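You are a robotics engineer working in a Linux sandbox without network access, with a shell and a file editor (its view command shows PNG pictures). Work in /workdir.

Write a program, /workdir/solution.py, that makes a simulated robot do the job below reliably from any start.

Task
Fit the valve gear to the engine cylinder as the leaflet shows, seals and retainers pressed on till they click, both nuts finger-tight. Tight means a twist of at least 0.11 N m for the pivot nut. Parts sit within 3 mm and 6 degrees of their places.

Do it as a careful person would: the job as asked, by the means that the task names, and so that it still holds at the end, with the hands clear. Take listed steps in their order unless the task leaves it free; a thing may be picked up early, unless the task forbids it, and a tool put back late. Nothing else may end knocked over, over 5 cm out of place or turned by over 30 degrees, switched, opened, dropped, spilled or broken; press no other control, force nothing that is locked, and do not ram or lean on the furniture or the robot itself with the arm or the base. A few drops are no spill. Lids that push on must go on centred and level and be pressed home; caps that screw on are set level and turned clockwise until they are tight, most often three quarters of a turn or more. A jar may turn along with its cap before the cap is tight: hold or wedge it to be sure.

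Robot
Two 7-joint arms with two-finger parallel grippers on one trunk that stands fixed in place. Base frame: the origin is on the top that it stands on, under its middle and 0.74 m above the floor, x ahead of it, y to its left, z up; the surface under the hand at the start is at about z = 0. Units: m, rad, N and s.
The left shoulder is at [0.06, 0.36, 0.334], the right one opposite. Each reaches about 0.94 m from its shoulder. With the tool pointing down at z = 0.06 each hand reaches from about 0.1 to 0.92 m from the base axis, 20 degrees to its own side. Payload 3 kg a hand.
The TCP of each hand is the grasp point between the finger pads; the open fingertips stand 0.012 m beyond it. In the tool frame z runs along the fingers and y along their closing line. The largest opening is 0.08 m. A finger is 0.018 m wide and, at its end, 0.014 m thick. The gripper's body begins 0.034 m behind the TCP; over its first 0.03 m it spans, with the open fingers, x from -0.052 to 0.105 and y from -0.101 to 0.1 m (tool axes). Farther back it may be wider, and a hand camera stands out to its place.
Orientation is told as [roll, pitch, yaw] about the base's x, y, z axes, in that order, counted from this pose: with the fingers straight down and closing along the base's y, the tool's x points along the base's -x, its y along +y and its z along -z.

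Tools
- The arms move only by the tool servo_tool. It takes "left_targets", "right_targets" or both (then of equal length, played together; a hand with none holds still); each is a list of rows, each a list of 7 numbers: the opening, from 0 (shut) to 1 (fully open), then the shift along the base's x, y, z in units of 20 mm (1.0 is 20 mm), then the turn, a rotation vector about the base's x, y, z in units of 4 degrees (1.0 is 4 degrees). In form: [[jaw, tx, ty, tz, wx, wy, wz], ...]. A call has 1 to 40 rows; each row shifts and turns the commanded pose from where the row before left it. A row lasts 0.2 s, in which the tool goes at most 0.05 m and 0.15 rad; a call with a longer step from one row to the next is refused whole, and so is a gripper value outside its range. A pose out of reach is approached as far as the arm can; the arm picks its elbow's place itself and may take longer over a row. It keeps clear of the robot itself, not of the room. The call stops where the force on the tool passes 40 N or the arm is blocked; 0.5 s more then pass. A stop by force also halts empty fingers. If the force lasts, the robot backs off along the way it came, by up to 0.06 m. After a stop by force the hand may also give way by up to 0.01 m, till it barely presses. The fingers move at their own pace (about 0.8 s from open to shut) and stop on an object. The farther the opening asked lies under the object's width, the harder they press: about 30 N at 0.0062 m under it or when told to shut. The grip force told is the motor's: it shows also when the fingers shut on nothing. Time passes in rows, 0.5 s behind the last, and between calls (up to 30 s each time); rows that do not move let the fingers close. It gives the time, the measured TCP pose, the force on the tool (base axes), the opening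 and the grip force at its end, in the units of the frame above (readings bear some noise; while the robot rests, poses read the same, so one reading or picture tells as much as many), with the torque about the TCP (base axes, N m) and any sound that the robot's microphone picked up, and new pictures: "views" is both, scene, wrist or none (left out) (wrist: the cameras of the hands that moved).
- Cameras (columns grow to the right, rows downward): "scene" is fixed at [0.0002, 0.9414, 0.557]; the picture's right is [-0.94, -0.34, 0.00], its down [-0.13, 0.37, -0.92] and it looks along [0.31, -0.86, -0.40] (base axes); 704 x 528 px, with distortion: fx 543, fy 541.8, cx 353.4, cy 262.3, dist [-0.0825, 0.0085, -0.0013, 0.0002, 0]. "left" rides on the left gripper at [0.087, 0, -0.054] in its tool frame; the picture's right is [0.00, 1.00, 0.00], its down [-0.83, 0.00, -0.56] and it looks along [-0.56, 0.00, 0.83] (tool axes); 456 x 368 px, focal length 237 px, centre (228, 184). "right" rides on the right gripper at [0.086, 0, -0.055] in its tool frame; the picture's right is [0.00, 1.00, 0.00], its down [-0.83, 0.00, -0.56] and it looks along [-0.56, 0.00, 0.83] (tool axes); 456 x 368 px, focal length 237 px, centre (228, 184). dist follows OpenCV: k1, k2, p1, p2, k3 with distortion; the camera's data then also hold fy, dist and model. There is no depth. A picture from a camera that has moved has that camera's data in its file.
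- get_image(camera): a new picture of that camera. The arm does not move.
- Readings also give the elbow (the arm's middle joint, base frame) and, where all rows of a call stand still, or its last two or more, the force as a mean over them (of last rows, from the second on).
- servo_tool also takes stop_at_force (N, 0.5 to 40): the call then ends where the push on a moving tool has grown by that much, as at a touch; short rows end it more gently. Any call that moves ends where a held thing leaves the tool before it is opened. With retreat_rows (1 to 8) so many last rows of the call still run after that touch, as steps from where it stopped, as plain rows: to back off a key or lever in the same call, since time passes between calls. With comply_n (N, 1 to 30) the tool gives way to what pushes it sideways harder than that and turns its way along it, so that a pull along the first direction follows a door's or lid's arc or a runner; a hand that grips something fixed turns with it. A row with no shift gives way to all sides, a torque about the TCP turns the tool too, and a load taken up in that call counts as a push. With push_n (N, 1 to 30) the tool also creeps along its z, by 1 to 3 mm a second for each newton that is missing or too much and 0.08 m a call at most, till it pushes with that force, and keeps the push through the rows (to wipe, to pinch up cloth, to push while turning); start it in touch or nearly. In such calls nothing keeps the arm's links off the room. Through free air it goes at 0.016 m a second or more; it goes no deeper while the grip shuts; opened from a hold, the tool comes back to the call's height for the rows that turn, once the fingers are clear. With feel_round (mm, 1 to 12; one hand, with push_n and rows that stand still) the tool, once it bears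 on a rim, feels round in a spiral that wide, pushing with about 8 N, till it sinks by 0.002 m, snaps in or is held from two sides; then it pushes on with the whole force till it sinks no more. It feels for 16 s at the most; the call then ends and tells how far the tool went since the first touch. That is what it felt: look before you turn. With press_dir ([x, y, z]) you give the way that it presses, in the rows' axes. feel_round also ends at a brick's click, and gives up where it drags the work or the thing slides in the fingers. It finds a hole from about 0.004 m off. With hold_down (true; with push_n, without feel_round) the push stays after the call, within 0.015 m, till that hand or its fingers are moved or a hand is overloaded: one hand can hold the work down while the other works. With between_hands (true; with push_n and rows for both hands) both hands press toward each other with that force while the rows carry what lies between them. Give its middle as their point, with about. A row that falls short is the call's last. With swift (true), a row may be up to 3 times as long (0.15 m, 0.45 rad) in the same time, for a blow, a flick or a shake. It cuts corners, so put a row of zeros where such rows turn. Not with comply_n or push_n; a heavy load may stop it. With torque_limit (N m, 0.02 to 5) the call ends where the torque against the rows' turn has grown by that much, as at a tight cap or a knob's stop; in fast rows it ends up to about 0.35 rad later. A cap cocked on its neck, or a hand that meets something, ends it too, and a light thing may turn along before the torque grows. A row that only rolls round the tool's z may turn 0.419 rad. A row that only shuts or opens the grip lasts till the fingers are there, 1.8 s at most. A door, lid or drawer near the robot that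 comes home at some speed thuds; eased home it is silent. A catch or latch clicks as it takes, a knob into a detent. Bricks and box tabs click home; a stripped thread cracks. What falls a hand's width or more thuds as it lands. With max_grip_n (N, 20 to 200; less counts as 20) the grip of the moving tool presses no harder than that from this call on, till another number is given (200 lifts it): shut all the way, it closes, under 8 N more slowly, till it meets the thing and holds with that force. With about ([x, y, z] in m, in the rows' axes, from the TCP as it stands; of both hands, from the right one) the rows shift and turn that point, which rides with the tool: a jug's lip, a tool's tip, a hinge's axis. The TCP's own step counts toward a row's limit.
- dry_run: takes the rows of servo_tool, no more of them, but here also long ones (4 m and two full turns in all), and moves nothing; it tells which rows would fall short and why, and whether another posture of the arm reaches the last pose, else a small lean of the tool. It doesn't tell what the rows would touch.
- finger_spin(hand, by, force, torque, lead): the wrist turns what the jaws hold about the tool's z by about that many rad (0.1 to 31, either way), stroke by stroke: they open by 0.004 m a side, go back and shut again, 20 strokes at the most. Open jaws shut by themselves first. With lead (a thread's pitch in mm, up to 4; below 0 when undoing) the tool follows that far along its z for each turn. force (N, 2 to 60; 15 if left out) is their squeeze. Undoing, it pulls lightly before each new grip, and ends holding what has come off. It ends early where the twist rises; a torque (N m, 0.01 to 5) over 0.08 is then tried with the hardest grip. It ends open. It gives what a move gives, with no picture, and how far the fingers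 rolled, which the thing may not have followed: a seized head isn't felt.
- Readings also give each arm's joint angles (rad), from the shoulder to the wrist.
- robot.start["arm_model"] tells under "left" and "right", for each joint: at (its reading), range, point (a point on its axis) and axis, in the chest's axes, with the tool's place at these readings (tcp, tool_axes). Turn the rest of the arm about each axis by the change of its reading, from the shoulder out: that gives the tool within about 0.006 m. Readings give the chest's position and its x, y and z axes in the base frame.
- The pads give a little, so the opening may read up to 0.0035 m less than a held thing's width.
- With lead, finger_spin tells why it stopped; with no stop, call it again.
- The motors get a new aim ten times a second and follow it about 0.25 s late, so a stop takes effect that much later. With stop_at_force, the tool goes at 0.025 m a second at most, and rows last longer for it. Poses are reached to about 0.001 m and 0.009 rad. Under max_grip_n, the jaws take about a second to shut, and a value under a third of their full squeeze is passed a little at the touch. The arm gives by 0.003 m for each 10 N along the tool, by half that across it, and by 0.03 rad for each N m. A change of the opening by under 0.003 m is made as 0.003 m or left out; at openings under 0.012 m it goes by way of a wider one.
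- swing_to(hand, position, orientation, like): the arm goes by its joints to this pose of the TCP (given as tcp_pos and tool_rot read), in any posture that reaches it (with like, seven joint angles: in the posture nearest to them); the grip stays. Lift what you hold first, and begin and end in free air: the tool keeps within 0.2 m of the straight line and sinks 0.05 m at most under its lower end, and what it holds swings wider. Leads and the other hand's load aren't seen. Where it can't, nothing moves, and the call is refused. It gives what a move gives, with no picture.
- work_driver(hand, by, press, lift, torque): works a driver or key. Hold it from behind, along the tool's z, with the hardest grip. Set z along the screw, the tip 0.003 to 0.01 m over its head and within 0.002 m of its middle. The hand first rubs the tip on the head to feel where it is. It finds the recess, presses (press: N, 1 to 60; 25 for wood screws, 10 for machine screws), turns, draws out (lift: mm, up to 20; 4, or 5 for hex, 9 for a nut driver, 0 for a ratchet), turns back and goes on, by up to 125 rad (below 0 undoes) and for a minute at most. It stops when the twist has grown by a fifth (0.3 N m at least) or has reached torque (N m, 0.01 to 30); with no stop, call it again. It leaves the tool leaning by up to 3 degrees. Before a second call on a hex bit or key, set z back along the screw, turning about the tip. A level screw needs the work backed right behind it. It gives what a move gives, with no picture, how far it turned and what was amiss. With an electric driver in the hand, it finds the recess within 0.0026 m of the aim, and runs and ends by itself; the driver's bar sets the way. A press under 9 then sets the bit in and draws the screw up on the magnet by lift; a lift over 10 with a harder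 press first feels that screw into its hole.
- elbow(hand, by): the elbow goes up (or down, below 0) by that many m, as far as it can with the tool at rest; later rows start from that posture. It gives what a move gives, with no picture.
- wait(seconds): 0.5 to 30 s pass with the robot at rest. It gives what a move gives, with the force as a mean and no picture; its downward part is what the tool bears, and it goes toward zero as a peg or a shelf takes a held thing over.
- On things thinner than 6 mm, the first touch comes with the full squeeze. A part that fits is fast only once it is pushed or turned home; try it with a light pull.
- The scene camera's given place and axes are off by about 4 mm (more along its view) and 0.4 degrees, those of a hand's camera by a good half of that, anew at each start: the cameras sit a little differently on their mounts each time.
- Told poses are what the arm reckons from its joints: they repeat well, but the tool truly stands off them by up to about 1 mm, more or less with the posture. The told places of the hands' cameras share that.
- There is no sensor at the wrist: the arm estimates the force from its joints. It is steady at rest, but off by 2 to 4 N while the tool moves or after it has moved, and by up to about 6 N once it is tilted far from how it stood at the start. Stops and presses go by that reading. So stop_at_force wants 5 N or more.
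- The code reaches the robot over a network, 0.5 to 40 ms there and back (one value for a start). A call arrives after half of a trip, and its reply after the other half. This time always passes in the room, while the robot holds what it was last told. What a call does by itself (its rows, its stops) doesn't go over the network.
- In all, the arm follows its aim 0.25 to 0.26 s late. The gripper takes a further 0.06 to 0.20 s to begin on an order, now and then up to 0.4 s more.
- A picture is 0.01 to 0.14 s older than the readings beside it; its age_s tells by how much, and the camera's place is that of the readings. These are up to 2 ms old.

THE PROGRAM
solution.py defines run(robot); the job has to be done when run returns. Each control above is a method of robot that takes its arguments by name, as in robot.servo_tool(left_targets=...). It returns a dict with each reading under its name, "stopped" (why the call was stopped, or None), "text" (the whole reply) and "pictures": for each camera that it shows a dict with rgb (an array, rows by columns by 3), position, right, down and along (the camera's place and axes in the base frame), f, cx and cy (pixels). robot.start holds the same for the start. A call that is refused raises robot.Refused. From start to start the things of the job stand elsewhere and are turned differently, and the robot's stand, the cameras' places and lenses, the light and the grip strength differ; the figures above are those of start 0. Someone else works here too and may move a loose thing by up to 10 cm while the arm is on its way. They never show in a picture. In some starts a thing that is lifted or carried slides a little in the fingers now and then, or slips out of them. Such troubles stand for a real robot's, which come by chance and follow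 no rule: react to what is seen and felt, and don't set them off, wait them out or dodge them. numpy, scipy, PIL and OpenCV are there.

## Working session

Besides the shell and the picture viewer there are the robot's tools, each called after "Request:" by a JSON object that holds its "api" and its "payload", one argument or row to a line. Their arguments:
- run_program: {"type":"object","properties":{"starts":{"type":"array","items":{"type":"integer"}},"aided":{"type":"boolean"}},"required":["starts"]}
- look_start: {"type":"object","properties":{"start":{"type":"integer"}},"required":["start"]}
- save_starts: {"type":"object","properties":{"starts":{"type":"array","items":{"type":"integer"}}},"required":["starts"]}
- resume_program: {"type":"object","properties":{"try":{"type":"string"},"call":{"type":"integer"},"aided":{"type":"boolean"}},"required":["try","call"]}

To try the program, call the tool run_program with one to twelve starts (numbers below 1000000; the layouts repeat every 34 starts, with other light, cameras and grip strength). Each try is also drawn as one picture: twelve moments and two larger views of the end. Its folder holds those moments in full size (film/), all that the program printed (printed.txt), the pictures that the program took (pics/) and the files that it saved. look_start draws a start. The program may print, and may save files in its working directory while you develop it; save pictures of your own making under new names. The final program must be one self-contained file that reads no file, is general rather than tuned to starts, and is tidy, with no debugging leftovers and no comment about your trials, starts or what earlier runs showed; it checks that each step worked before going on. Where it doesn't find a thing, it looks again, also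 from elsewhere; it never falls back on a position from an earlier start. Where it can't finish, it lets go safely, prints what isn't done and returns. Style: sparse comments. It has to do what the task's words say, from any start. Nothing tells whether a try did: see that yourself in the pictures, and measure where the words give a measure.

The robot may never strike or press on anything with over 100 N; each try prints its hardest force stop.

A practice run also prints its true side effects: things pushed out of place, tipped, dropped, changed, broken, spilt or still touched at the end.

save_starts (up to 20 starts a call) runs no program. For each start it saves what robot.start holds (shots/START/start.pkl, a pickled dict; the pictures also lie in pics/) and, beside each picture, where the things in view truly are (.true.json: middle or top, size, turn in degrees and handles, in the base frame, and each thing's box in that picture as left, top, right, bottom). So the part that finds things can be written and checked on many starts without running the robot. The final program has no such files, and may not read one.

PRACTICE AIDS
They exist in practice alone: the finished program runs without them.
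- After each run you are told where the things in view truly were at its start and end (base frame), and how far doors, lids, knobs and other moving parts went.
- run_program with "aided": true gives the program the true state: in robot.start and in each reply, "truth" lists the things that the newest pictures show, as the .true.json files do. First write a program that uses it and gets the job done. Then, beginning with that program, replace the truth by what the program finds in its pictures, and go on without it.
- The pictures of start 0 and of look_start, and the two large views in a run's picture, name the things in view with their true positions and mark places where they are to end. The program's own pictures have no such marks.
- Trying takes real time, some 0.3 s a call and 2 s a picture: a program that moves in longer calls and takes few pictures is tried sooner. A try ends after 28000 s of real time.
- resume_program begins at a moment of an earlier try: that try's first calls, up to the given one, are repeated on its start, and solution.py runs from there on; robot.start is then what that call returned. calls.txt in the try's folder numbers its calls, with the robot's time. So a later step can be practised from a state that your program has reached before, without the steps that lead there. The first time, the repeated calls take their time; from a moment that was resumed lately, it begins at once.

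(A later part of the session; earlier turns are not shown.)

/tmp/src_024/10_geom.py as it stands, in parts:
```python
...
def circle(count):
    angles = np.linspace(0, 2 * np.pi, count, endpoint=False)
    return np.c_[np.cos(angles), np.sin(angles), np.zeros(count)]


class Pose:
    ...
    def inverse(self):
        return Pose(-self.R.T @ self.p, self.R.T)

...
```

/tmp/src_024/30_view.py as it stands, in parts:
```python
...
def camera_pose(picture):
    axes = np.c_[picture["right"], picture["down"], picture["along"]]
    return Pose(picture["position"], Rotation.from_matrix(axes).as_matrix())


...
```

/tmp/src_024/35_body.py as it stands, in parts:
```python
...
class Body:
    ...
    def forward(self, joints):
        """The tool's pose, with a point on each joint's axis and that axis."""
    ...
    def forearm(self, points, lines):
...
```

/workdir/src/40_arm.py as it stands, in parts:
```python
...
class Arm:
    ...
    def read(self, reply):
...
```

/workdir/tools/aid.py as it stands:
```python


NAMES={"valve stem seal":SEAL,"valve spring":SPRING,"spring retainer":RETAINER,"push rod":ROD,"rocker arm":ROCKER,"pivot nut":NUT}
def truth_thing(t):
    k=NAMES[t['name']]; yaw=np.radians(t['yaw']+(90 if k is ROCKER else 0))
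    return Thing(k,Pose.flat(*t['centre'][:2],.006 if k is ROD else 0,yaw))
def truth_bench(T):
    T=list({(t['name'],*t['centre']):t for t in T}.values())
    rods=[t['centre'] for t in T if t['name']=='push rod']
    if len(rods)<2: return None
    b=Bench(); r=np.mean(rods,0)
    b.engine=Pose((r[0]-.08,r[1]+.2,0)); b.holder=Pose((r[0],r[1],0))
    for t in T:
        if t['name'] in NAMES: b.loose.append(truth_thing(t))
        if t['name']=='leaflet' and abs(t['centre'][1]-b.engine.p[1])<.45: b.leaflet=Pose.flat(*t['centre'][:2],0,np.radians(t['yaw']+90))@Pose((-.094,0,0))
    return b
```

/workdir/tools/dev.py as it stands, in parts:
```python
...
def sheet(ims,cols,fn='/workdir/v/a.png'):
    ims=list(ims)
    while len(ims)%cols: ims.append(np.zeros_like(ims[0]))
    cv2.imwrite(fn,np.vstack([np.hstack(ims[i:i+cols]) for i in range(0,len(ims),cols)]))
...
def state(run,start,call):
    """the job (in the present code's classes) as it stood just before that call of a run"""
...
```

Request:
{"api": "resume_program", "payload": {
  "try": "025_start79",
  "call": 223
}}

```text
start 79: the program ran to its end; ended at 327 s after 1 calls; force stops 0; side effects: none; picture: runs/026_start79/film.png
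truly, at the start (base frame, m): valve spring middle [0.491, 0.073, 0.017], turned 52.0 degrees; push rod middle [0.42, -0.096, 0.071], turned -90.0 degrees; rocker arm middle [0.263, -0.058, 0.007], turned -133.0 degrees; valve spring middle [0.257, 0.106, 0.017], turned 142.0 degrees; push rod middle [0.42, -0.144, 0.071], turned -90.0 degrees; rocker arm middle [0.239, -0.16, 0.007], turned -135.0 degrees; valve stem seal middle [0.194, 0.235, 0.006], turned 123.0 degrees; spring retainer middle [0.494, 0.182, 0.005], turned -156.0 degrees; pivot nut middle [0.442, 0.038, 0.008], turned -152.0 degrees; valve stem seal middle [0.495, 0.007, 0.006], turned 44.0 degrees; spring retainer middle [0.403, 0.217, 0.005], turned 149.0 degrees; pivot nut middle [0.168, -0.096, 0.008], turned -44.0 degrees; leaflet middle [0.63, 0.174, 0.133], turned -91.0 degrees; input shaft middle [0.425, -0.375, 0.052], turned -90.0 degrees
truly, at the end (base frame, m): push rod middle [0.42, -0.096, 0.071], turned -90.0 degrees; rocker arm middle [0.263, -0.058, 0.007], turned -133.0 degrees; valve spring middle [0.366, 0.06, 0.122], turned 42.0 degrees; push rod middle [0.42, -0.144, 0.071], turned -90.0 degrees; rocker arm middle [0.239, -0.16, 0.007], turned -135.0 degrees; spring retainer middle [0.494, 0.182, 0.005], turned -156.0 degrees; pivot nut middle [0.442, 0.038, 0.008], turned -152.0 degrees; valve stem seal middle [0.366, 0.059, 0.117], turned 15.0 degrees; spring retainer middle [0.403, 0.217, 0.005], turned 149.0 degrees; pivot nut middle [0.168, -0.096, 0.008], turned -44.0 degrees; leaflet middle [0.63, 0.174, 0.133], turned -91.0 degrees; gear cover middle [0.395, -0.85, 0.023], turned -90.0 degrees; cluster gear middle [0.265, -0.81, 0.016], turned -90.0 degrees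; leaflet middle [0.624, -0.65, 0.133], turned -90.0 degrees; gear case middle [0.295, -0.65, 0.036], turned -90.0 degrees
```

```bash
cd /workdir && cat > /tmp/r.py <<'E'
exec(open('/workdir/tools/dev.py').read())
j=state(25,79,222); a=j.arms[0]; b=j.bench; st=j.arms[0].robot.start
a.read(j.log[222][2]); pic=st['pictures']['scene']; C=camera_pose(pic)
K=np.array([[pic['f'],0,pic['cx']],[0,pic.get('fy',pic['f']),pic['cy']],[0,0,1]])
def over(im,arms):
    im=cv2.resize(im,None,fx=2,fy=2,interpolation=cv2.INTER_CUBIC); raw=im.copy()
    for a,q in arms:
        tool,p,l=a.body.forward(q); F=a.body.forearm(p,l); L=C.inverse()(F[:,:3])
        px=cv2.projectPoints(L,np.zeros(3),np.zeros(3),K,np.array(pic['dist']))[0][:,0]*2
        for u,r,z in zip(px,F[:,3],L[:,2]): cv2.circle(im,tuple(np.int32(u)),int(2*pic['f']*r/z),(0,255,0),1)
    return im,raw
im,raw=over(cv2.imread('/workdir/runs/026_start79/scene.png'),[(a,a.joints)])
im2,raw2=over(st['pictures']['scene']['rgb'][...,::-1].copy(),[(x,np.array(st[x.name+'_joint angles'])) for x in j.arms])
sheet([im[100:700,300:1000],im2[0:600,300:1000],raw[100:700,300:1000],raw2[0:600,300:1000]],2)
E
OMP_NUM_THREADS=1 python3 /tmp/r.py
```

```text
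(no output)
```

View /workdir/v/a.png

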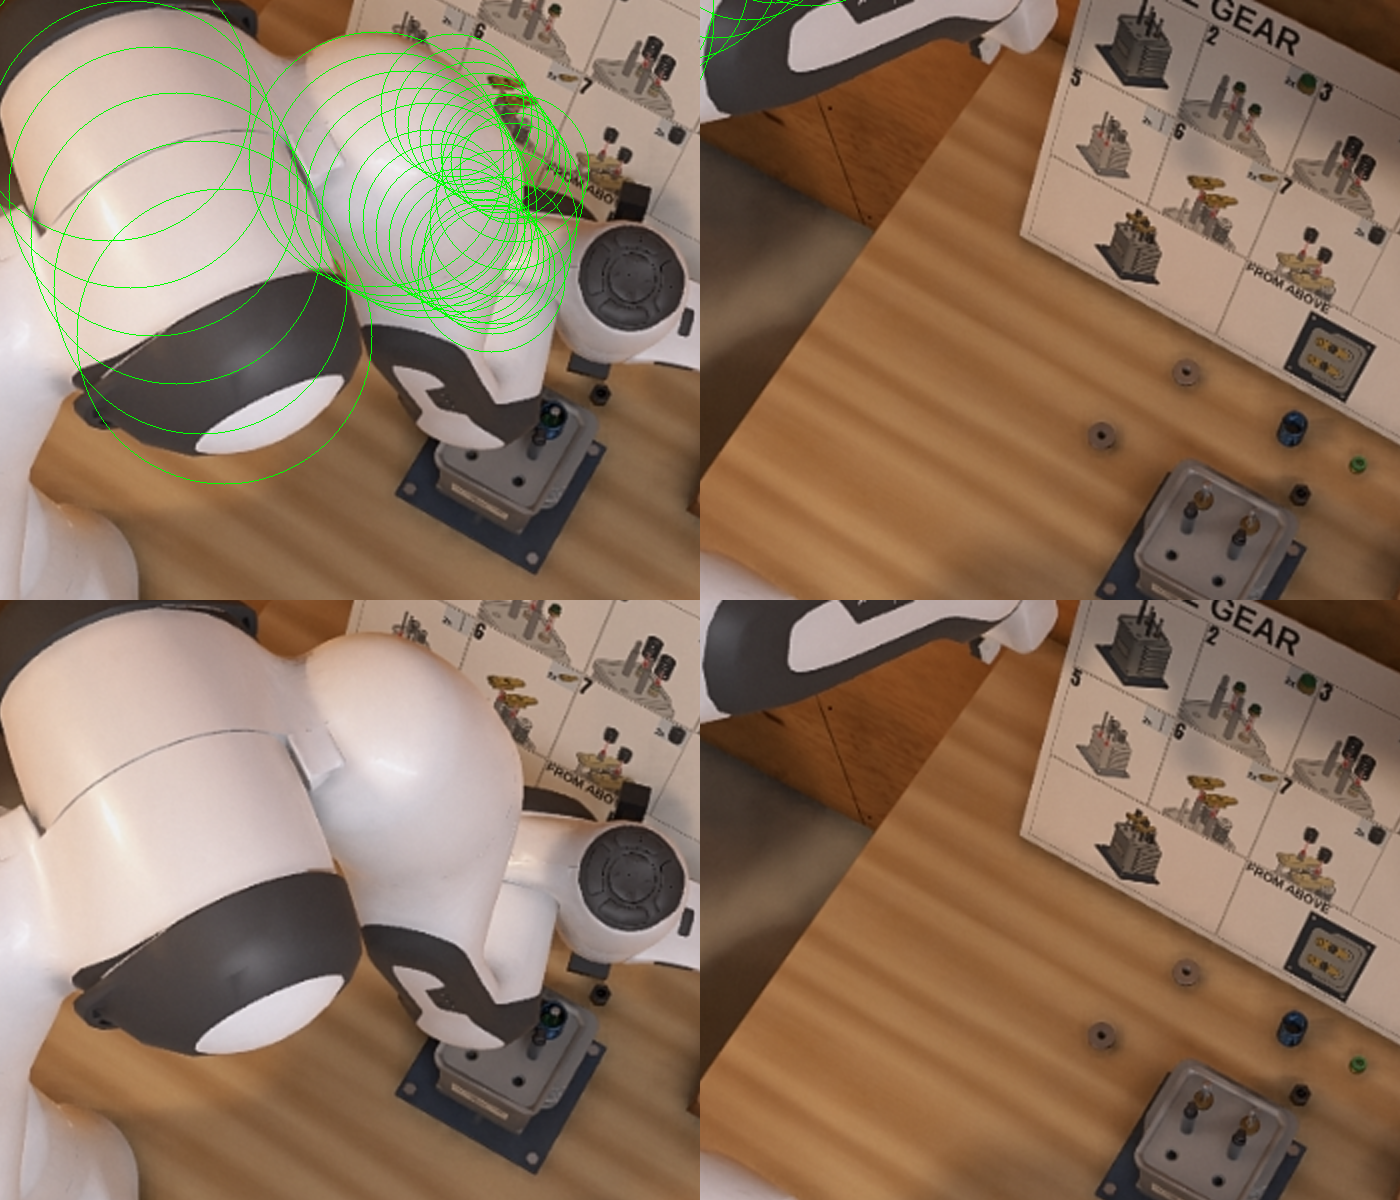

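```bash
cd /workdir && wc -l src/*.py tools/*.py && cat src/10_geom.py src/20_shape.py src/25_models.py
```

```text
    94 src/10_geom.py
   100 src/20_shape.py
    45 src/25_models.py
   180 src/30_view.py
   173 src/35_body.py
   138 src/37_parts.py
   122 src/40_arm.py
    92 src/45_sight.py
    99 src/46_find.py
   282 src/50_plan.py
   211 src/55_scout.py
   263 src/60_job.py
    16 tools/aid.py
    22 tools/ba0.py
    42 tools/base.py
    15 tools/body.py
   101 tools/dev.py
    38 tools/dims.py
     8 tools/lay.py
    21 tools/lay2.py
    11 tools/mont.py
    36 tools/ov0.py
     9 tools/pics.py
    20 tools/plans.py
    19 tools/rec.py
    21 tools/sheet.py
    33 tools/state.py
    17 tools/sum.py
  2228 total
"""Fits seals, springs, retainers, push rods, rocker arms and nuts to the engine cylinder."""
import contextlib
import functools
import itertools
import operator

import cv2
import numpy as np
from scipy import ndimage
from scipy.spatial.distance import cdist
from scipy.spatial.transform import Rotation

MM = 0.001
UP = np.array([0.0, 0.0, 1.0])
FINGERS_DOWN = np.diag([-1.0, 1.0, -1.0])
WIDEST = 0.08


class Trouble(Exception):
    """A step did not work out."""


class Lost(Trouble):
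    """A part is not where it was thought to be."""


def turn(*vector):
    return Rotation.from_rotvec(vector).as_matrix()


def turn_of(matrix):
    return Rotation.from_matrix(matrix).as_rotvec()


def attitude(yaw=0.0, pitch=0.0, roll=0.0):
    return turn(0, 0, yaw) @ turn(0, pitch, 0) @ turn(roll, 0, 0) @ FINGERS_DOWN


def wrap(angle):
    return (angle + np.pi) % (2 * np.pi) - np.pi


def norm(vectors):
    return np.linalg.norm(vectors, axis=-1)


def unit(vectors):
    return vectors / np.maximum(norm(vectors), 1e-12)[..., None]


def circle(count):
    angles = np.linspace(0, 2 * np.pi, count, endpoint=False)
    return np.c_[np.cos(angles), np.sin(angles), np.zeros(count)]


class Pose:
    def __init__(self, place=(0, 0, 0), axes=np.eye(3)):
        self.p, self.R = np.array(place, float), np.array(axes, float)

    @staticmethod
    def flat(x, y, z=0.0, yaw=0.0):
        return Pose((x, y, z), turn(0, 0, yaw))

    @staticmethod
    def step(six):
        return Pose(six[:3], turn(*six[3:6]))

    @property
    def yaw(self):
        return np.arctan2(self.R[1, 0], self.R[0, 0])

    def __matmul__(self, other):
        return Pose(self(other.p), self.R @ other.R)

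    def __call__(self, points):
        return np.asarray(points) @ self.R.T + self.p

    def inverse(self):
        return Pose(-self.R.T @ self.p, self.R.T)

    def shifted(self, by):
        return Pose(self.p + by, self.R)

    def raised(self, by):
        return self.shifted(by * UP)


def between(start, end, step=0.04, swing=0.12):
    shift, twist = end.p - start.p, turn_of(end.R @ start.R.T)
    count = int(max(1, np.ceil(norm(shift) / step), np.ceil(norm(twist) / swing)))
    return [Pose(start.p + share * shift, turn(*share * twist) @ start.R)
            for share in np.arange(1, count + 1) / count]


class Shape:
    """The visible edges of a rigid thing, built from sizes in mm.

    An edge's sign is +1 where its outer side is the brighter one, 0 where that is open.
    """

    def __init__(self):
        self.fixed, self.walls, self.posts, self.prisms, self.hulls = [], [], [], [], []

    def _add(self, points, along, outward, sign):
        columns = np.broadcast_arrays(np.array(points) * MM, along, outward)
        self.fixed.append(np.c_[np.hstack(columns), np.full(len(points), sign)])
        return self

    def ring(self, x, y, z, radius, sign=0):
        outward = circle(int(np.clip(4 * radius, 16, 40)))
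        return self._add(radius * outward + (x, y, z), np.cross(UP, outward), outward, sign)

    def line(self, start, end, sign=0, pitch=4):
        start, end = np.array(start, float), np.array(end, float)
        count = max(2, int(norm(end - start) / pitch))
        points = start + (end - start) * ((np.arange(count) + 0.5) / count)[:, None]
        along = unit(end - start)
        outward = np.cross(along, UP) if abs(along[2]) < 0.9 else unit(start * (1, 1, 0))
        return self._add(points, along, outward, sign)

    def outline(self, corners, z, sign=0, pitch=4, skip=0.0):
        """Corners go anticlockwise; skip leaves out that much at each one."""
        corners = np.c_[corners, np.full(len(corners), z)]
        for start, end in zip(corners, np.roll(corners, -1, 0)):
            gap = skip * unit(end - start)
            self.line(start + gap, end - gap, sign, pitch)
        return self

    def wall(self, x, y, low, high, radius, sign=0, pitch=2.5):
        for z in np.linspace(low, high, max(2, int((high - low) / pitch))):
            self.walls.append([x * MM, y * MM, z * MM, radius * MM, sign])
        return self

    def post(self, x, y, low, high, radius):
        self.posts.append(np.array([x, y, low + 0.3, high - 0.3, radius - 0.3]) * MM)
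        self.hulls.append(np.vstack([radius * circle(16) + (x, y, z) for z in (low, high)]) * MM)
        return self

    def prism(self, corners, low, high):
        corners = np.c_[corners, np.full(len(corners), low)] * MM
        normals = np.r_[unit(np.cross(np.roll(corners, -1, 0) - corners, UP)), [UP, -UP]]
        levels = np.r_[np.sum(normals[:-2] * corners, 1), high * MM, -low * MM]
        self.prisms.append((normals, levels - 0.3 * MM))
        self.hulls.append(np.r_[corners, corners + (high - low) * MM * UP])
        return self

    def shade(self, other, offset):
        """Lets another shape, standing at the offset, hide this one's edges."""
        x, y, z = offset
        self.posts += [post + (x, y, z, z, 2 * MM) for post in other.posts]
        self.prisms += [(normals, levels + normals @ offset + 2 * MM) for normals, levels in other.prisms]

    def hides(self, points, eye):
        rays = eye - points
        rays[np.abs(rays) < 1e-9] = 1e-9
        hidden = np.zeros(len(points), bool)
        for x, y, low, high, radius in self.posts:
            offset = points[:, :2] - (x, y)
            a = np.sum(rays[:, :2] ** 2, 1)
            b = np.sum(offset * rays[:, :2], 1)
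            root = b * b - a * (np.sum(offset ** 2, 1) - radius ** 2)
            half = np.sqrt(np.maximum(root, 0))
            ends = (np.array([[low], [high]]) - points[:, 2]) / rays[:, 2]
            enter = np.maximum((-b - half) / a, ends.min(0))
            leave = np.minimum((-b + half) / a, ends.max(0))
            hidden |= (leave > np.maximum(enter, 0) + 1e-4) & (enter < 1)
        for normals, levels in self.prisms:
            slopes = rays @ normals.T + 1e-12
            ends = (levels - points @ normals.T) / slopes
            enter = np.where(slopes < 0, ends, -np.inf).max(1)
            leave = np.where(slopes > 0, ends, np.inf).min(1)
            hidden |= (leave > np.maximum(enter, 0) + 1e-4) & (enter < 1)
        return hidden

    def edges(self, eye):
        """Rows of point, tangent, outward direction and sign, as seen from the eye."""
        rows = list(self.fixed)
        if self.walls:
            walls = np.array(self.walls)
            toward = (eye - walls[:, :3]) * (1, 1, 0)
            cosine = np.minimum(walls[:, 3] / norm(toward), 1)[:, None]
            toward = unit(toward)
            for side in (1, -1):
                outward = cosine * toward + side * np.sqrt(1 - cosine ** 2) * np.cross(UP, toward)
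                points = walls[:, :3] + walls[:, 3:4] * outward
                rows.append(np.c_[points, np.tile(UP, (len(walls), 1)), outward, walls[:, 4]])
        rows = np.vstack(rows)
        return rows[~self.hides(rows[:, :3], eye)]


def rectangle(x0, x1, half_width):
    return [(x1, -half_width), (x1, half_width), (x0, half_width), (x0, -half_width)]


def block(x, y, z):
    return np.array(list(itertools.product(x, y, z))) * MM


# One finger from its pad outward, in the tool's frame.
FINGER = [block((-9, 9), (-0.5, 14), (-7, 12)),
          np.r_[block((-9, 9), (7, 15), (-5,)), block((-11, 11), (14, 27), (-26,))],
          block((-11, 11), (4, 27), (-45, -26))]

# The engine's frame stands on the bench under its middle, with x toward the valves (mm).
HOLE, STUD, VALVE, SIDES, DECK = -25, 0, 26, (-21, 21), 105.6


def engine_shape(fitted=()):
    shape = Shape().outline(rectangle(-65, 65, 70), 4.6, 1, 6, 3)
    shape.prism(rectangle(-48, 48, 49), 11, 100).prism(rectangle(-20, 57, 57), 20, 95)
    for y in SIDES:
        shape.ring(HOLE, y, 103.3, 3.44, 1).ring(HOLE, y, DECK, 5.45)
        shape.ring(STUD, y, DECK, 5.4, 1).wall(STUD, y, 108, 148, 5.4, 1)
        shape.wall(STUD, y, 153, 165, 3.92, 1).ring(STUD, y, 165.8, 3.92, 1)
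        shape.ring(VALVE, y, DECK, 7.73).ring(VALVE, y, 110.2, 7.73)
        shape.wall(VALVE, y, 113, 148, 3.24).ring(VALVE, y, 149.4, 3.24)
        shape.post(STUD, y, 100, 150.1, 5.4).post(STUD, y, 100, 165.8, 3.92)
        shape.post(VALVE, y, 100, 110.2, 7.73).post(VALVE, y, 100, 149.4, 3.24)
    for kind, side in fitted:
        shape.shade(kind.shape, kind.place(side).p)
    return shape


def holder_shape():
    shape = Shape().outline(rectangle(-29, 29, 45), 41, 0, 5, 3).outline(rectangle(-29, 29, 45), 0, 1, 5, 3)
    return shape.prism(rectangle(-29, 29, 45), 0, 41)


def on_leaflet(across, up):
    """The leaflet's frame stands at the middle of its foot line, with x toward its back."""
    return np.stack(np.broadcast_arrays(0.577 * np.array(up), across, up), -1).reshape(-1, 3)


def leaflet_shape():
    corners = on_leaflet((-211, -211, 211, 211), (262, 0, 0, 262))
    return functools.reduce(lambda shape, ends: shape.line(*ends, 0, 8), zip(corners, corners[1:]), Shape())


ENGINE, HOLDER, LEAFLET = engine_shape(), holder_shape(), leaflet_shape()
```

```bash
cd /workdir && cat src/30_view.py src/35_body.py
```

```text
class View:
    """One picture of a hand's camera."""

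    def __init__(self, picture, arm):
        self.arm, self.opening = arm, arm.opening
        self.told = camera_pose(picture)
        self.tool = self.told @ arm.mount.inverse()
        self.rgb = picture["rgb"].astype(np.float32)
        self.size = np.array(self.rgb.shape[1::-1])
        self.focal = np.array([picture["f"], picture.get("fy", picture["f"])])
        self.centre = np.array([picture["cx"], picture["cy"]]) - 0.5
        if picture.get("dist") is not None:
            lens = np.c_[np.r_[np.diag(self.focal), [[0, 0]]], np.r_[self.centre, 1]]
            self.rgb = cv2.undistort(self.rgb, lens, np.array(picture["dist"], float))
        self.smooth = cv2.GaussianBlur(self.rgb, (0, 0), 0.6)
        self.clear = np.ones(self.rgb.shape[:2], np.float32)
        for side in (1, -1):
            for piece in FINGER:
                self.cover(balls(self.tool((piece + (0, self.opening / 2, 0)) * (1, side, 1)), 0.0003))
        self.beside_fingers = self.clear.copy()

    @property
    def camera(self):
        return self.told @ self.arm.fix

    def tint(self):
        """How much greener, bluer and lighter each pixel is than the wood round it, in logs."""
        red, green, blue = cv2.split(np.log(self.smooth + 8))
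        colour = np.dstack([green - red, blue - green, (red + green + blue) / 3])
        ahead = self.on_plane(np.dstack(np.meshgrid(*map(np.arange, self.size))), 0)[..., 0]
        warm = (self.beside_fingers > 0) & (colour[..., 0] < -0.18) & (colour[..., 1] < -0.27)
        likely = warm & (ahead > 0.05) & (ahead < 0.6)
        wood = np.median(colour[likely] if likely.sum() > 2000 else colour.reshape(-1, 3), 0)
        for reach, spread in ((25, (0.12, 0.15, 0.8)), (10, (0.07, 0.09, 0.45))):
            alike = np.float32(np.all(np.abs(colour - wood) < spread, -1) * self.beside_fingers)
            wood = (cv2.GaussianBlur(colour * alike[..., None], (0, 0), reach) + 0.02 * wood) \
                / (cv2.GaussianBlur(alike, (0, 0), reach)[..., None] + 0.02)
        return cv2.split(np.float32(colour - wood))

    def paints(self):
        """How plainly each pixel shows each of the colours that matter, from 0 to 1."""
        green, blue, light = self.tint()
        paints = {"pale": ramp(blue, 0.05, 0.15), "brown": ramp(0.5 * blue - green, 0.04, 0.1) * ramp(green, -0.02, -0.06),
                  "green": ramp(np.minimum(green + 0.3 * blue, green - blue), 0.08, 0.2) * ramp(light, 0.1, -0.1),
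                  "brass": ramp(blue - 0.3 * np.minimum(light, 0), -0.08, -0.22),
                  "dark": ramp(blue + green, 0.05, 0.2) * ramp(light, -0.2, -0.45) * ramp(blue, -0.03, 0.05),
                  "steel": ramp(blue + 0.2 * np.maximum(light, 0), 0.04, 0.12) * ramp(light, -0.5, -0.25)}
        paints["any"] = np.max([*paints.values()], 0)
        return paints

    def pixels(self, local):
        return self.centre + self.focal * local[..., :2] / np.maximum(local[..., 2:], 1e-3)

    def project(self, points):
        return self.pixels(self.camera.inverse()(points))

    def on_plane(self, pixels, z):
        camera = self.camera
        flat = (np.asarray(pixels) - self.centre) / self.focal
        rays = np.concatenate([flat, np.ones_like(flat[..., :1])], -1) @ camera.R.T
        return camera.p + rays * ((z - camera.p[2]) / np.minimum(rays[..., 2:], -1e-3))

    def cover(self, solid):
        """Marks the picture as out of sight within the hull of these balls."""
        local = self.camera.inverse()(solid[:, :3])
        ahead = local[:, 2] > 0.02
        if ahead.any():
            radii = 2 + self.focal[0] * solid[ahead, 3] / local[ahead, 2]
            rims = self.pixels(local[ahead])[:, None] + radii[:, None, None] * circle(8)[:, :2]
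            hull = cv2.convexHull(np.clip(rims, -5000, 5000).round().astype(np.int32).reshape(-1, 2))
            cv2.fillConvexPoly(self.clear, hull, 0)

    def sees(self, pixels, covered_too=False):
        inside = np.all((pixels > 3) & (pixels < self.size - 4), -1)
        return inside & (covered_too | (sample(self.clear, pixels) > 0.99))

    def trace(self, rows, placed):
        """Pixels and outward normals of edge rows; placed is the thing in the camera's frame."""
        pixels = self.pixels(placed(rows[:, :3]))
        along = unit(self.pixels(placed(rows[:, :3] + 1e-4 * rows[:, 3:6])) - pixels)
        normals = np.c_[along[:, 1], -along[:, 0]]
        outward = self.pixels(placed(rows[:, :3] + 1e-4 * rows[:, 6:9])) - pixels
        return pixels, normals * np.where(np.sum(normals * outward, 1) < 0, -1, 1)[:, None]

    def nearest_edges(self, pixels, normals, signs, reach):
        """Offsets along the normals to the likeliest edge within reach, with weights."""
        steps = np.arange(-reach - 1.5, reach + 1.6, 0.5)
        lines = pixels[:, None] + normals[:, None] * steps[:, None]
        along = np.c_[normals[:, 1], -normals[:, 0]][:, None]
        profile = sum(sample(self.smooth, lines + k * along) for k in (-0.8, 0, 0.8)) / 3
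        slope = profile[:, 2:] - profile[:, :-2]
        strength = steepness(slope, signs[:, None])
        before, middle, after = strength[:, :-2], strength[:, 1:-1], strength[:, 2:]
        steps = steps[2:-2]
        peaks = (middle >= before) & (middle > after)
        merit = peaks * middle / (middle + 12) * np.exp(-0.7 * (steps / reach) ** 2)
        best = np.arange(len(pixels)), merit.argmax(1)
        bend = np.minimum(before[best] - 2 * middle[best] + after[best], -1e-6)
        offset = steps[best[1]] + 0.5 * np.clip(0.5 * (before[best] - after[best]) / bend, -1, 1)
        return offset, peaks[best] * middle[best] ** 2 / (middle[best] ** 2 + 5 ** 2)


def steepness(slopes, signs):
    return np.where(signs == 0, norm(slopes) / np.sqrt(3), np.maximum(signs * slopes.mean(-1), 0))


def ramp(values, start, end):
    return np.clip((values - start) / (end - start), 0, 1)


def camera_pose(picture):
    axes = np.c_[picture["right"], picture["down"], picture["along"]]
    return Pose(picture["position"], Rotation.from_matrix(axes).as_matrix())


def sample(image, pixels):
    flat = np.clip(np.asarray(pixels, np.float32).reshape(-1, 2), -1e4, 1e4)
    padded = np.zeros((-(-max(len(flat), 1) // 512) * 512, 2), np.float32)
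    padded[:len(flat)] = flat
    values = cv2.remap(image, padded.reshape(-1, 512, 2), None, cv2.INTER_LINEAR,
                       borderMode=cv2.BORDER_REPLICATE)
    values = values.reshape(-1, *image.shape[2:])[:len(flat)]
    return values.reshape(*np.shape(pixels)[:-1], *image.shape[2:])


def likeliest_values(shape, views, place, guess, spread, held=False, count=400):
    """Of many values round the guess, those that put the shape's edges on the strongest slopes."""
    trials = np.random.default_rng(0).normal(size=(count, len(guess))) * np.linspace(0, 1, count)[:, None] ** 0.5
    merit = -0.01 * np.sum(trials ** 2, 1)
    for view in views:
        placed = place(guess, view)
        rows = shape.edges(placed.inverse().p)
        pixels, normals = view.trace(rows, placed)
        moves = [view.pixels(place(guess + 0.01 * step, view)(rows[:, :3])) - pixels for step in np.diag(spread)]
        pixels = pixels + np.tensordot(trials, moves, 1) / 0.01
        slope = sample(view.smooth, pixels + 0.8 * normals) - sample(view.smooth, pixels - 0.8 * normals)
        strength = steepness(slope, rows[:, 9])
        merit += np.sum(view.sees(pixels, held) * strength / (strength + 15), 1) / max(len(rows), 20)
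    return guess + trials[merit.argmax()] * spread


def fit_edges(shape, views, place, guess, spread, reaches=(3, 2, 1.5, 1.5), held=False, search=False):
    """Moves a shape till its edges lie on those of the pictures.

    place(values, view) is the shape's pose in that camera's frame; spread is how far the values
    may be off the guess. Gives the values and the share of edges met in each picture.
    """
    guess, spread = np.array(guess, float), np.array(spread, float)
    values = likeliest_values(shape, views, place, guess, spread, held) if search else guess.copy()
    for reach in reaches:
        matches = []
        for view in views:
            placed = place(values, view)
            rows = shape.edges(placed.inverse().p)
            pixels, normals = view.trace(rows, placed)
            seen = view.sees(pixels, held)
            rows, pixels, normals = rows[seen], pixels[seen], normals[seen]
            offset, weight = view.nearest_edges(pixels, normals, rows[:, 9], reach)
            matches.append((view, rows[:, :3], normals, np.sum(pixels * normals, 1) + offset, weight))

        def misses(trial):
            return [np.sum(view.pixels(place(trial, view)(points)) * normals, 1) - target
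                    for view, points, normals, target, _ in matches]

        weights = np.concatenate([match[4] for match in matches])
        error = np.concatenate(misses(values))
        slopes = np.column_stack([(np.concatenate(misses(values + 1e-3 * step)) - error) / 1e-3
                                  for step in np.diag(spread)])
        change = np.zeros(len(values))
        for _ in range(5):
            trust = weights / (1 + ((error + slopes @ change) / (0.3 * reach)) ** 2) ** 2
            change = -np.linalg.solve(slopes.T @ (trust[:, None] * slopes) + np.eye(len(values)),
                                      slopes.T @ (trust * error) + (values - guess) / spread)
        values += change * spread
    support = [np.sum(match[4] * (np.abs(miss) < 0.8)) / max(len(miss), 20)
               for match, miss in zip(matches, misses(values))]
    return values, np.array(support)




def balls(points, radius):
    points = np.reshape(points, (-1, 3))
    return np.c_[points, np.broadcast_to(radius, len(points))]


def chain(start, end, radius, pitch):
    return balls(np.linspace(start, end, int(norm(np.subtract(end, start)) / pitch) + 2), radius)


def crate(low, high, pitch=8):
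    """Balls over the sides and the top of a box that is given in mm."""
    low, high = np.array(low) * MM, np.array(high) * MM
    ticks = [np.linspace(a, b, int((b - a) / MM / pitch) + 2) for a, b in zip(low, high)]
    points = np.stack(np.meshgrid(*ticks), -1).reshape(-1, 3)
    return balls(points[np.any(points == high, 1) | np.any(points[:, :2] == low[:2], 1)], MM)


def moved(solid, pose):
    return np.c_[pose(solid[:, :3]), solid[:, 3]]


def gap_between(some, others):
    return np.min(cdist(some[:, :3], others[:, :3]) - some[:, 3:] - others[:, 3], initial=1.0)


# Rounded boxes in the tool's frame (mm): the core's low corner, its high corner and the rounding.
FINGER_BOXES = np.array([(-8, 1, -6, 8, 13, 11, 1), (-8, 9, -14, 8, 19, -6, 2),
                         (-9, 12, -24, 9, 25, -16, 2), (-9, 6, -40, 9, 25, -27, 2)]) * MM
HAND_BOXES = np.array([(-14, -98, -107, 14, 98, -38, 5), (-17, 0, -107, 17, 92, -75, 5),
                       (-20, -50, -107, 20, 50, -66, 6), (-51, -17, -80, 0, 17, -46, 1),
                       (94, 0, -66, 94, 0, -66, 18.5), (55, 0, -82, 78, 0, -76, 7),
                       (25, 0, -93, 55, 0, -86, 7), (0, 0, -260, 0, 0, -125, 44),
                       (-16, 0, -146, 16, 82, -130, 12)]) * MM


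@functools.lru_cache(64)
def hand_boxes(opening):
    finger = FINGER_BOXES + np.array([0, 1, 0, 0, 1, 0, 0]) * opening / 2
    boxes = np.r_[finger, finger * (1, -1, 1, 1, -1, 1, 1), HAND_BOXES]
    return (boxes[:, :3] + boxes[:, 3:6]) / 2, np.abs(boxes[:, 3:6] - boxes[:, :3]) / 2, boxes[:, 6]


def hand_gap(tool, opening, solid):
    """The least distance from a hand to the balls, up to 0.03 m."""
    local = (solid[:, :3] - tool.p) @ tool.R
    near = np.all(np.abs(local - (0.03, 0, -0.145)) < (0.115, 0.135, 0.19) + solid[:, 3:], 1)
    middles, halves, rounding = hand_boxes(opening)
    beyond = np.maximum(np.abs(local[near, None] - middles) - halves, 0)
    gaps = np.sqrt(np.einsum("ijk,ijk->ij", beyond, beyond)) - rounding - solid[near, 3:]
    return gaps.min(initial=0.03)


def hand_depth(axes, opening):
    """How far the fingers, and how far the rest of the hand, reach down below the TCP."""
    middles, halves, rounding = hand_boxes(opening)
    depths = halves @ np.abs(axes[2]) - middles @ axes[2] + rounding
    return depths[:8].max(), depths[8:].max()


class Body:
    """The kinematics of one arm."""

    def __init__(self, start, name, tool):
        model = start["arm_model"][name]
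        chest = Pose(start["chest position"], np.transpose(start["chest axes"]))
        self.at, self.tool = np.array(model["at"]), tool
        self.low, self.high = np.transpose(model["range"])
        self.points, self.axes = chest(model["point"]), np.array(model["axis"]) @ chest.R.T
        self.crosses = np.array([np.cross(np.eye(3), axis) for axis in unit(self.axes)])
        self.shoulder = self.points[1]
        foot = self.shoulder * (1, 1, 0)
        self.stand = np.r_[chain(foot, foot + 0.26 * UP, 0.066, 0.015),
                           chain(foot, foot + 0.08 * UP, 0.101, 0.01),
                           chain(foot, foot - (0.08, 0, 0), 0.101, 0.02)]

    def forward(self, joints):
        """The tool's pose, with a point on each joint's axis and that axis."""
        angles = (joints - self.at)[:, None, None]
        turns = np.eye(3) + np.sin(angles) * self.crosses \
            + (1 - np.cos(angles)) * (self.crosses @ self.crosses)
        shift, axes, points, lines = np.zeros(3), np.eye(3), [], []
        for point, line, rotation in zip(self.points, self.axes, turns):
            points.append(shift + axes @ point)
            lines.append(axes @ line)
            axes = axes @ rotation
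            shift = points[-1] - axes @ point
        return Pose(shift, axes) @ self.tool, np.array(points), np.array(lines)

    def slack(self, joints):
        return np.minimum(joints - self.low, self.high - joints)

    def solve(self, goal, joints, ease=0.0, rounds=12):
        """Joint angles for the pose, or None; ease draws them away from their ends."""
        for count in range(rounds):
            tool, points, lines = self.forward(joints)
            error = np.r_[goal.p - tool.p, 0.3 * turn_of(goal.R @ tool.R.T)]
            easing = ease if count < rounds - 8 else 0.0
            if not easing and norm(error) < 0.001:
                return joints
            slopes = np.c_[np.cross(lines, tool.p - points), 0.3 * lines].T
            inverse = slopes.T @ np.linalg.inv(slopes @ slopes.T + 2e-4 * np.eye(6))
            wish = easing * ((0.3 / (joints - self.low + 0.1)) ** 2
                             - (0.3 / (self.high - joints + 0.1)) ** 2
                             - joints * (0, 0, 0.1, 0, 0.1, 0, 0))
            change = inverse @ error
            if easing:
                idle = np.linalg.svd(slopes)[2][6]
                change += idle * np.clip(idle @ wish, -0.15, 0.15)
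            change *= min(1, 0.5 / max(np.abs(change).max(), 1e-9))
            joints = np.clip(joints + change, self.low + 0.02, self.high - 0.02)
        return None

    def postures(self, goal):
        """Postures for the pose: with the elbow up, then with it swung out to either side."""
        offset = goal.p - self.shoulder
        for seed in ((0, -0.2, 0, 2.2, 0, 1.2, 0), (1.1, -1.1, -1.45, 2.85, -1.3, 1.1, 0),
                     (-1.1, -1.1, 1.45, 2.85, 1.3, 1.1, 0)):
            joints = np.array(seed)
            joints[0] += np.arctan2(offset[1], offset[0]) * np.sign(self.axes[0, 2])
            tool, _, lines = self.forward(joints)
            middle = (self.low[6] + self.high[6]) / 2
            joints[6] = middle + wrap((goal.yaw - tool.yaw) * np.sign(lines[6, 2]) - middle)
            joints = self.solve(goal, np.clip(joints, self.low, self.high), 0.7, 20)
            if joints is not None:
                yield joints

    def route(self, poses, solid):
        """A posture at the first pose from which the arm gets through them all, and its strain."""
        best = None, np.inf
        for joints in self.postures(poses[-1]):
            slack = 0.3
            for pose in poses[::-1]:
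                joints = self.solve(pose, joints)
                if joints is None or self.links_gap(joints, solid) < 0.005:
                    break
                slack = min(slack, self.slack(joints).min())
            else:
                strain = (0.3 - slack) / 0.3 + 0.2 * abs(joints[2])
                if slack > 0.04 and strain < best[1]:
                    best = joints, strain
            if best[1] < 0.3:
                break
        return best

    def forearm(self, points, lines):
        wrist, side = points[4], lines[5]
        back = lines[4] * np.sign(lines[4] @ (points[3] - wrist))
        return np.r_[chain(wrist - 0.005 * side, wrist + 0.075 * side, 0.053, 0.025),
                     chain(wrist + 0.075 * side, wrist + 0.06 * side + 0.2 * back, 0.04, 0.03),
                     chain(wrist, wrist + 0.2 * back, 0.045, 0.03),
                     chain(wrist + 0.2 * back, wrist + 0.31 * back, 0.06, 0.03),
                     chain(points[3] - 0.06 * lines[3], points[3] + 0.06 * lines[3], 0.062, 0.03)]

    def upper_arm(self, points, lines):
        return np.r_[chain(points[1] - 0.07 * lines[1], points[1] + 0.07 * lines[1], 0.06, 0.025),
                     chain(points[1], points[2], 0.062, 0.03)]

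    def solid(self, joints):
        tool, points, lines = self.forward(joints)
        hand = np.r_[chain((0, -0.075, -0.075), (0, 0.075, -0.075), 0.06, 0.035),
                     balls([(0.09, 0, -0.07), (0, -0.04, -0.01), (0, 0.04, -0.01)], 0.035),
                     chain((0, 0, -0.15), (0, 0, -0.26), 0.055, 0.04)]
        return np.r_[self.stand, self.upper_arm(points, lines), self.forearm(points, lines),
                     moved(hand, tool)]

    def links_gap(self, joints, solid):
        """The least distance from the forearm to the balls, or from the hand to the shoulder."""
        tool, points, lines = self.forward(joints)
        links = self.forearm(points, lines)
        solid = solid[solid[:, 2] + solid[:, 3] > np.min(links[:, 2] - links[:, 3]) - 0.03]
        return min(gap_between(links, solid), hand_gap(tool, WIDEST, self.upper_arm(points, lines)))
```

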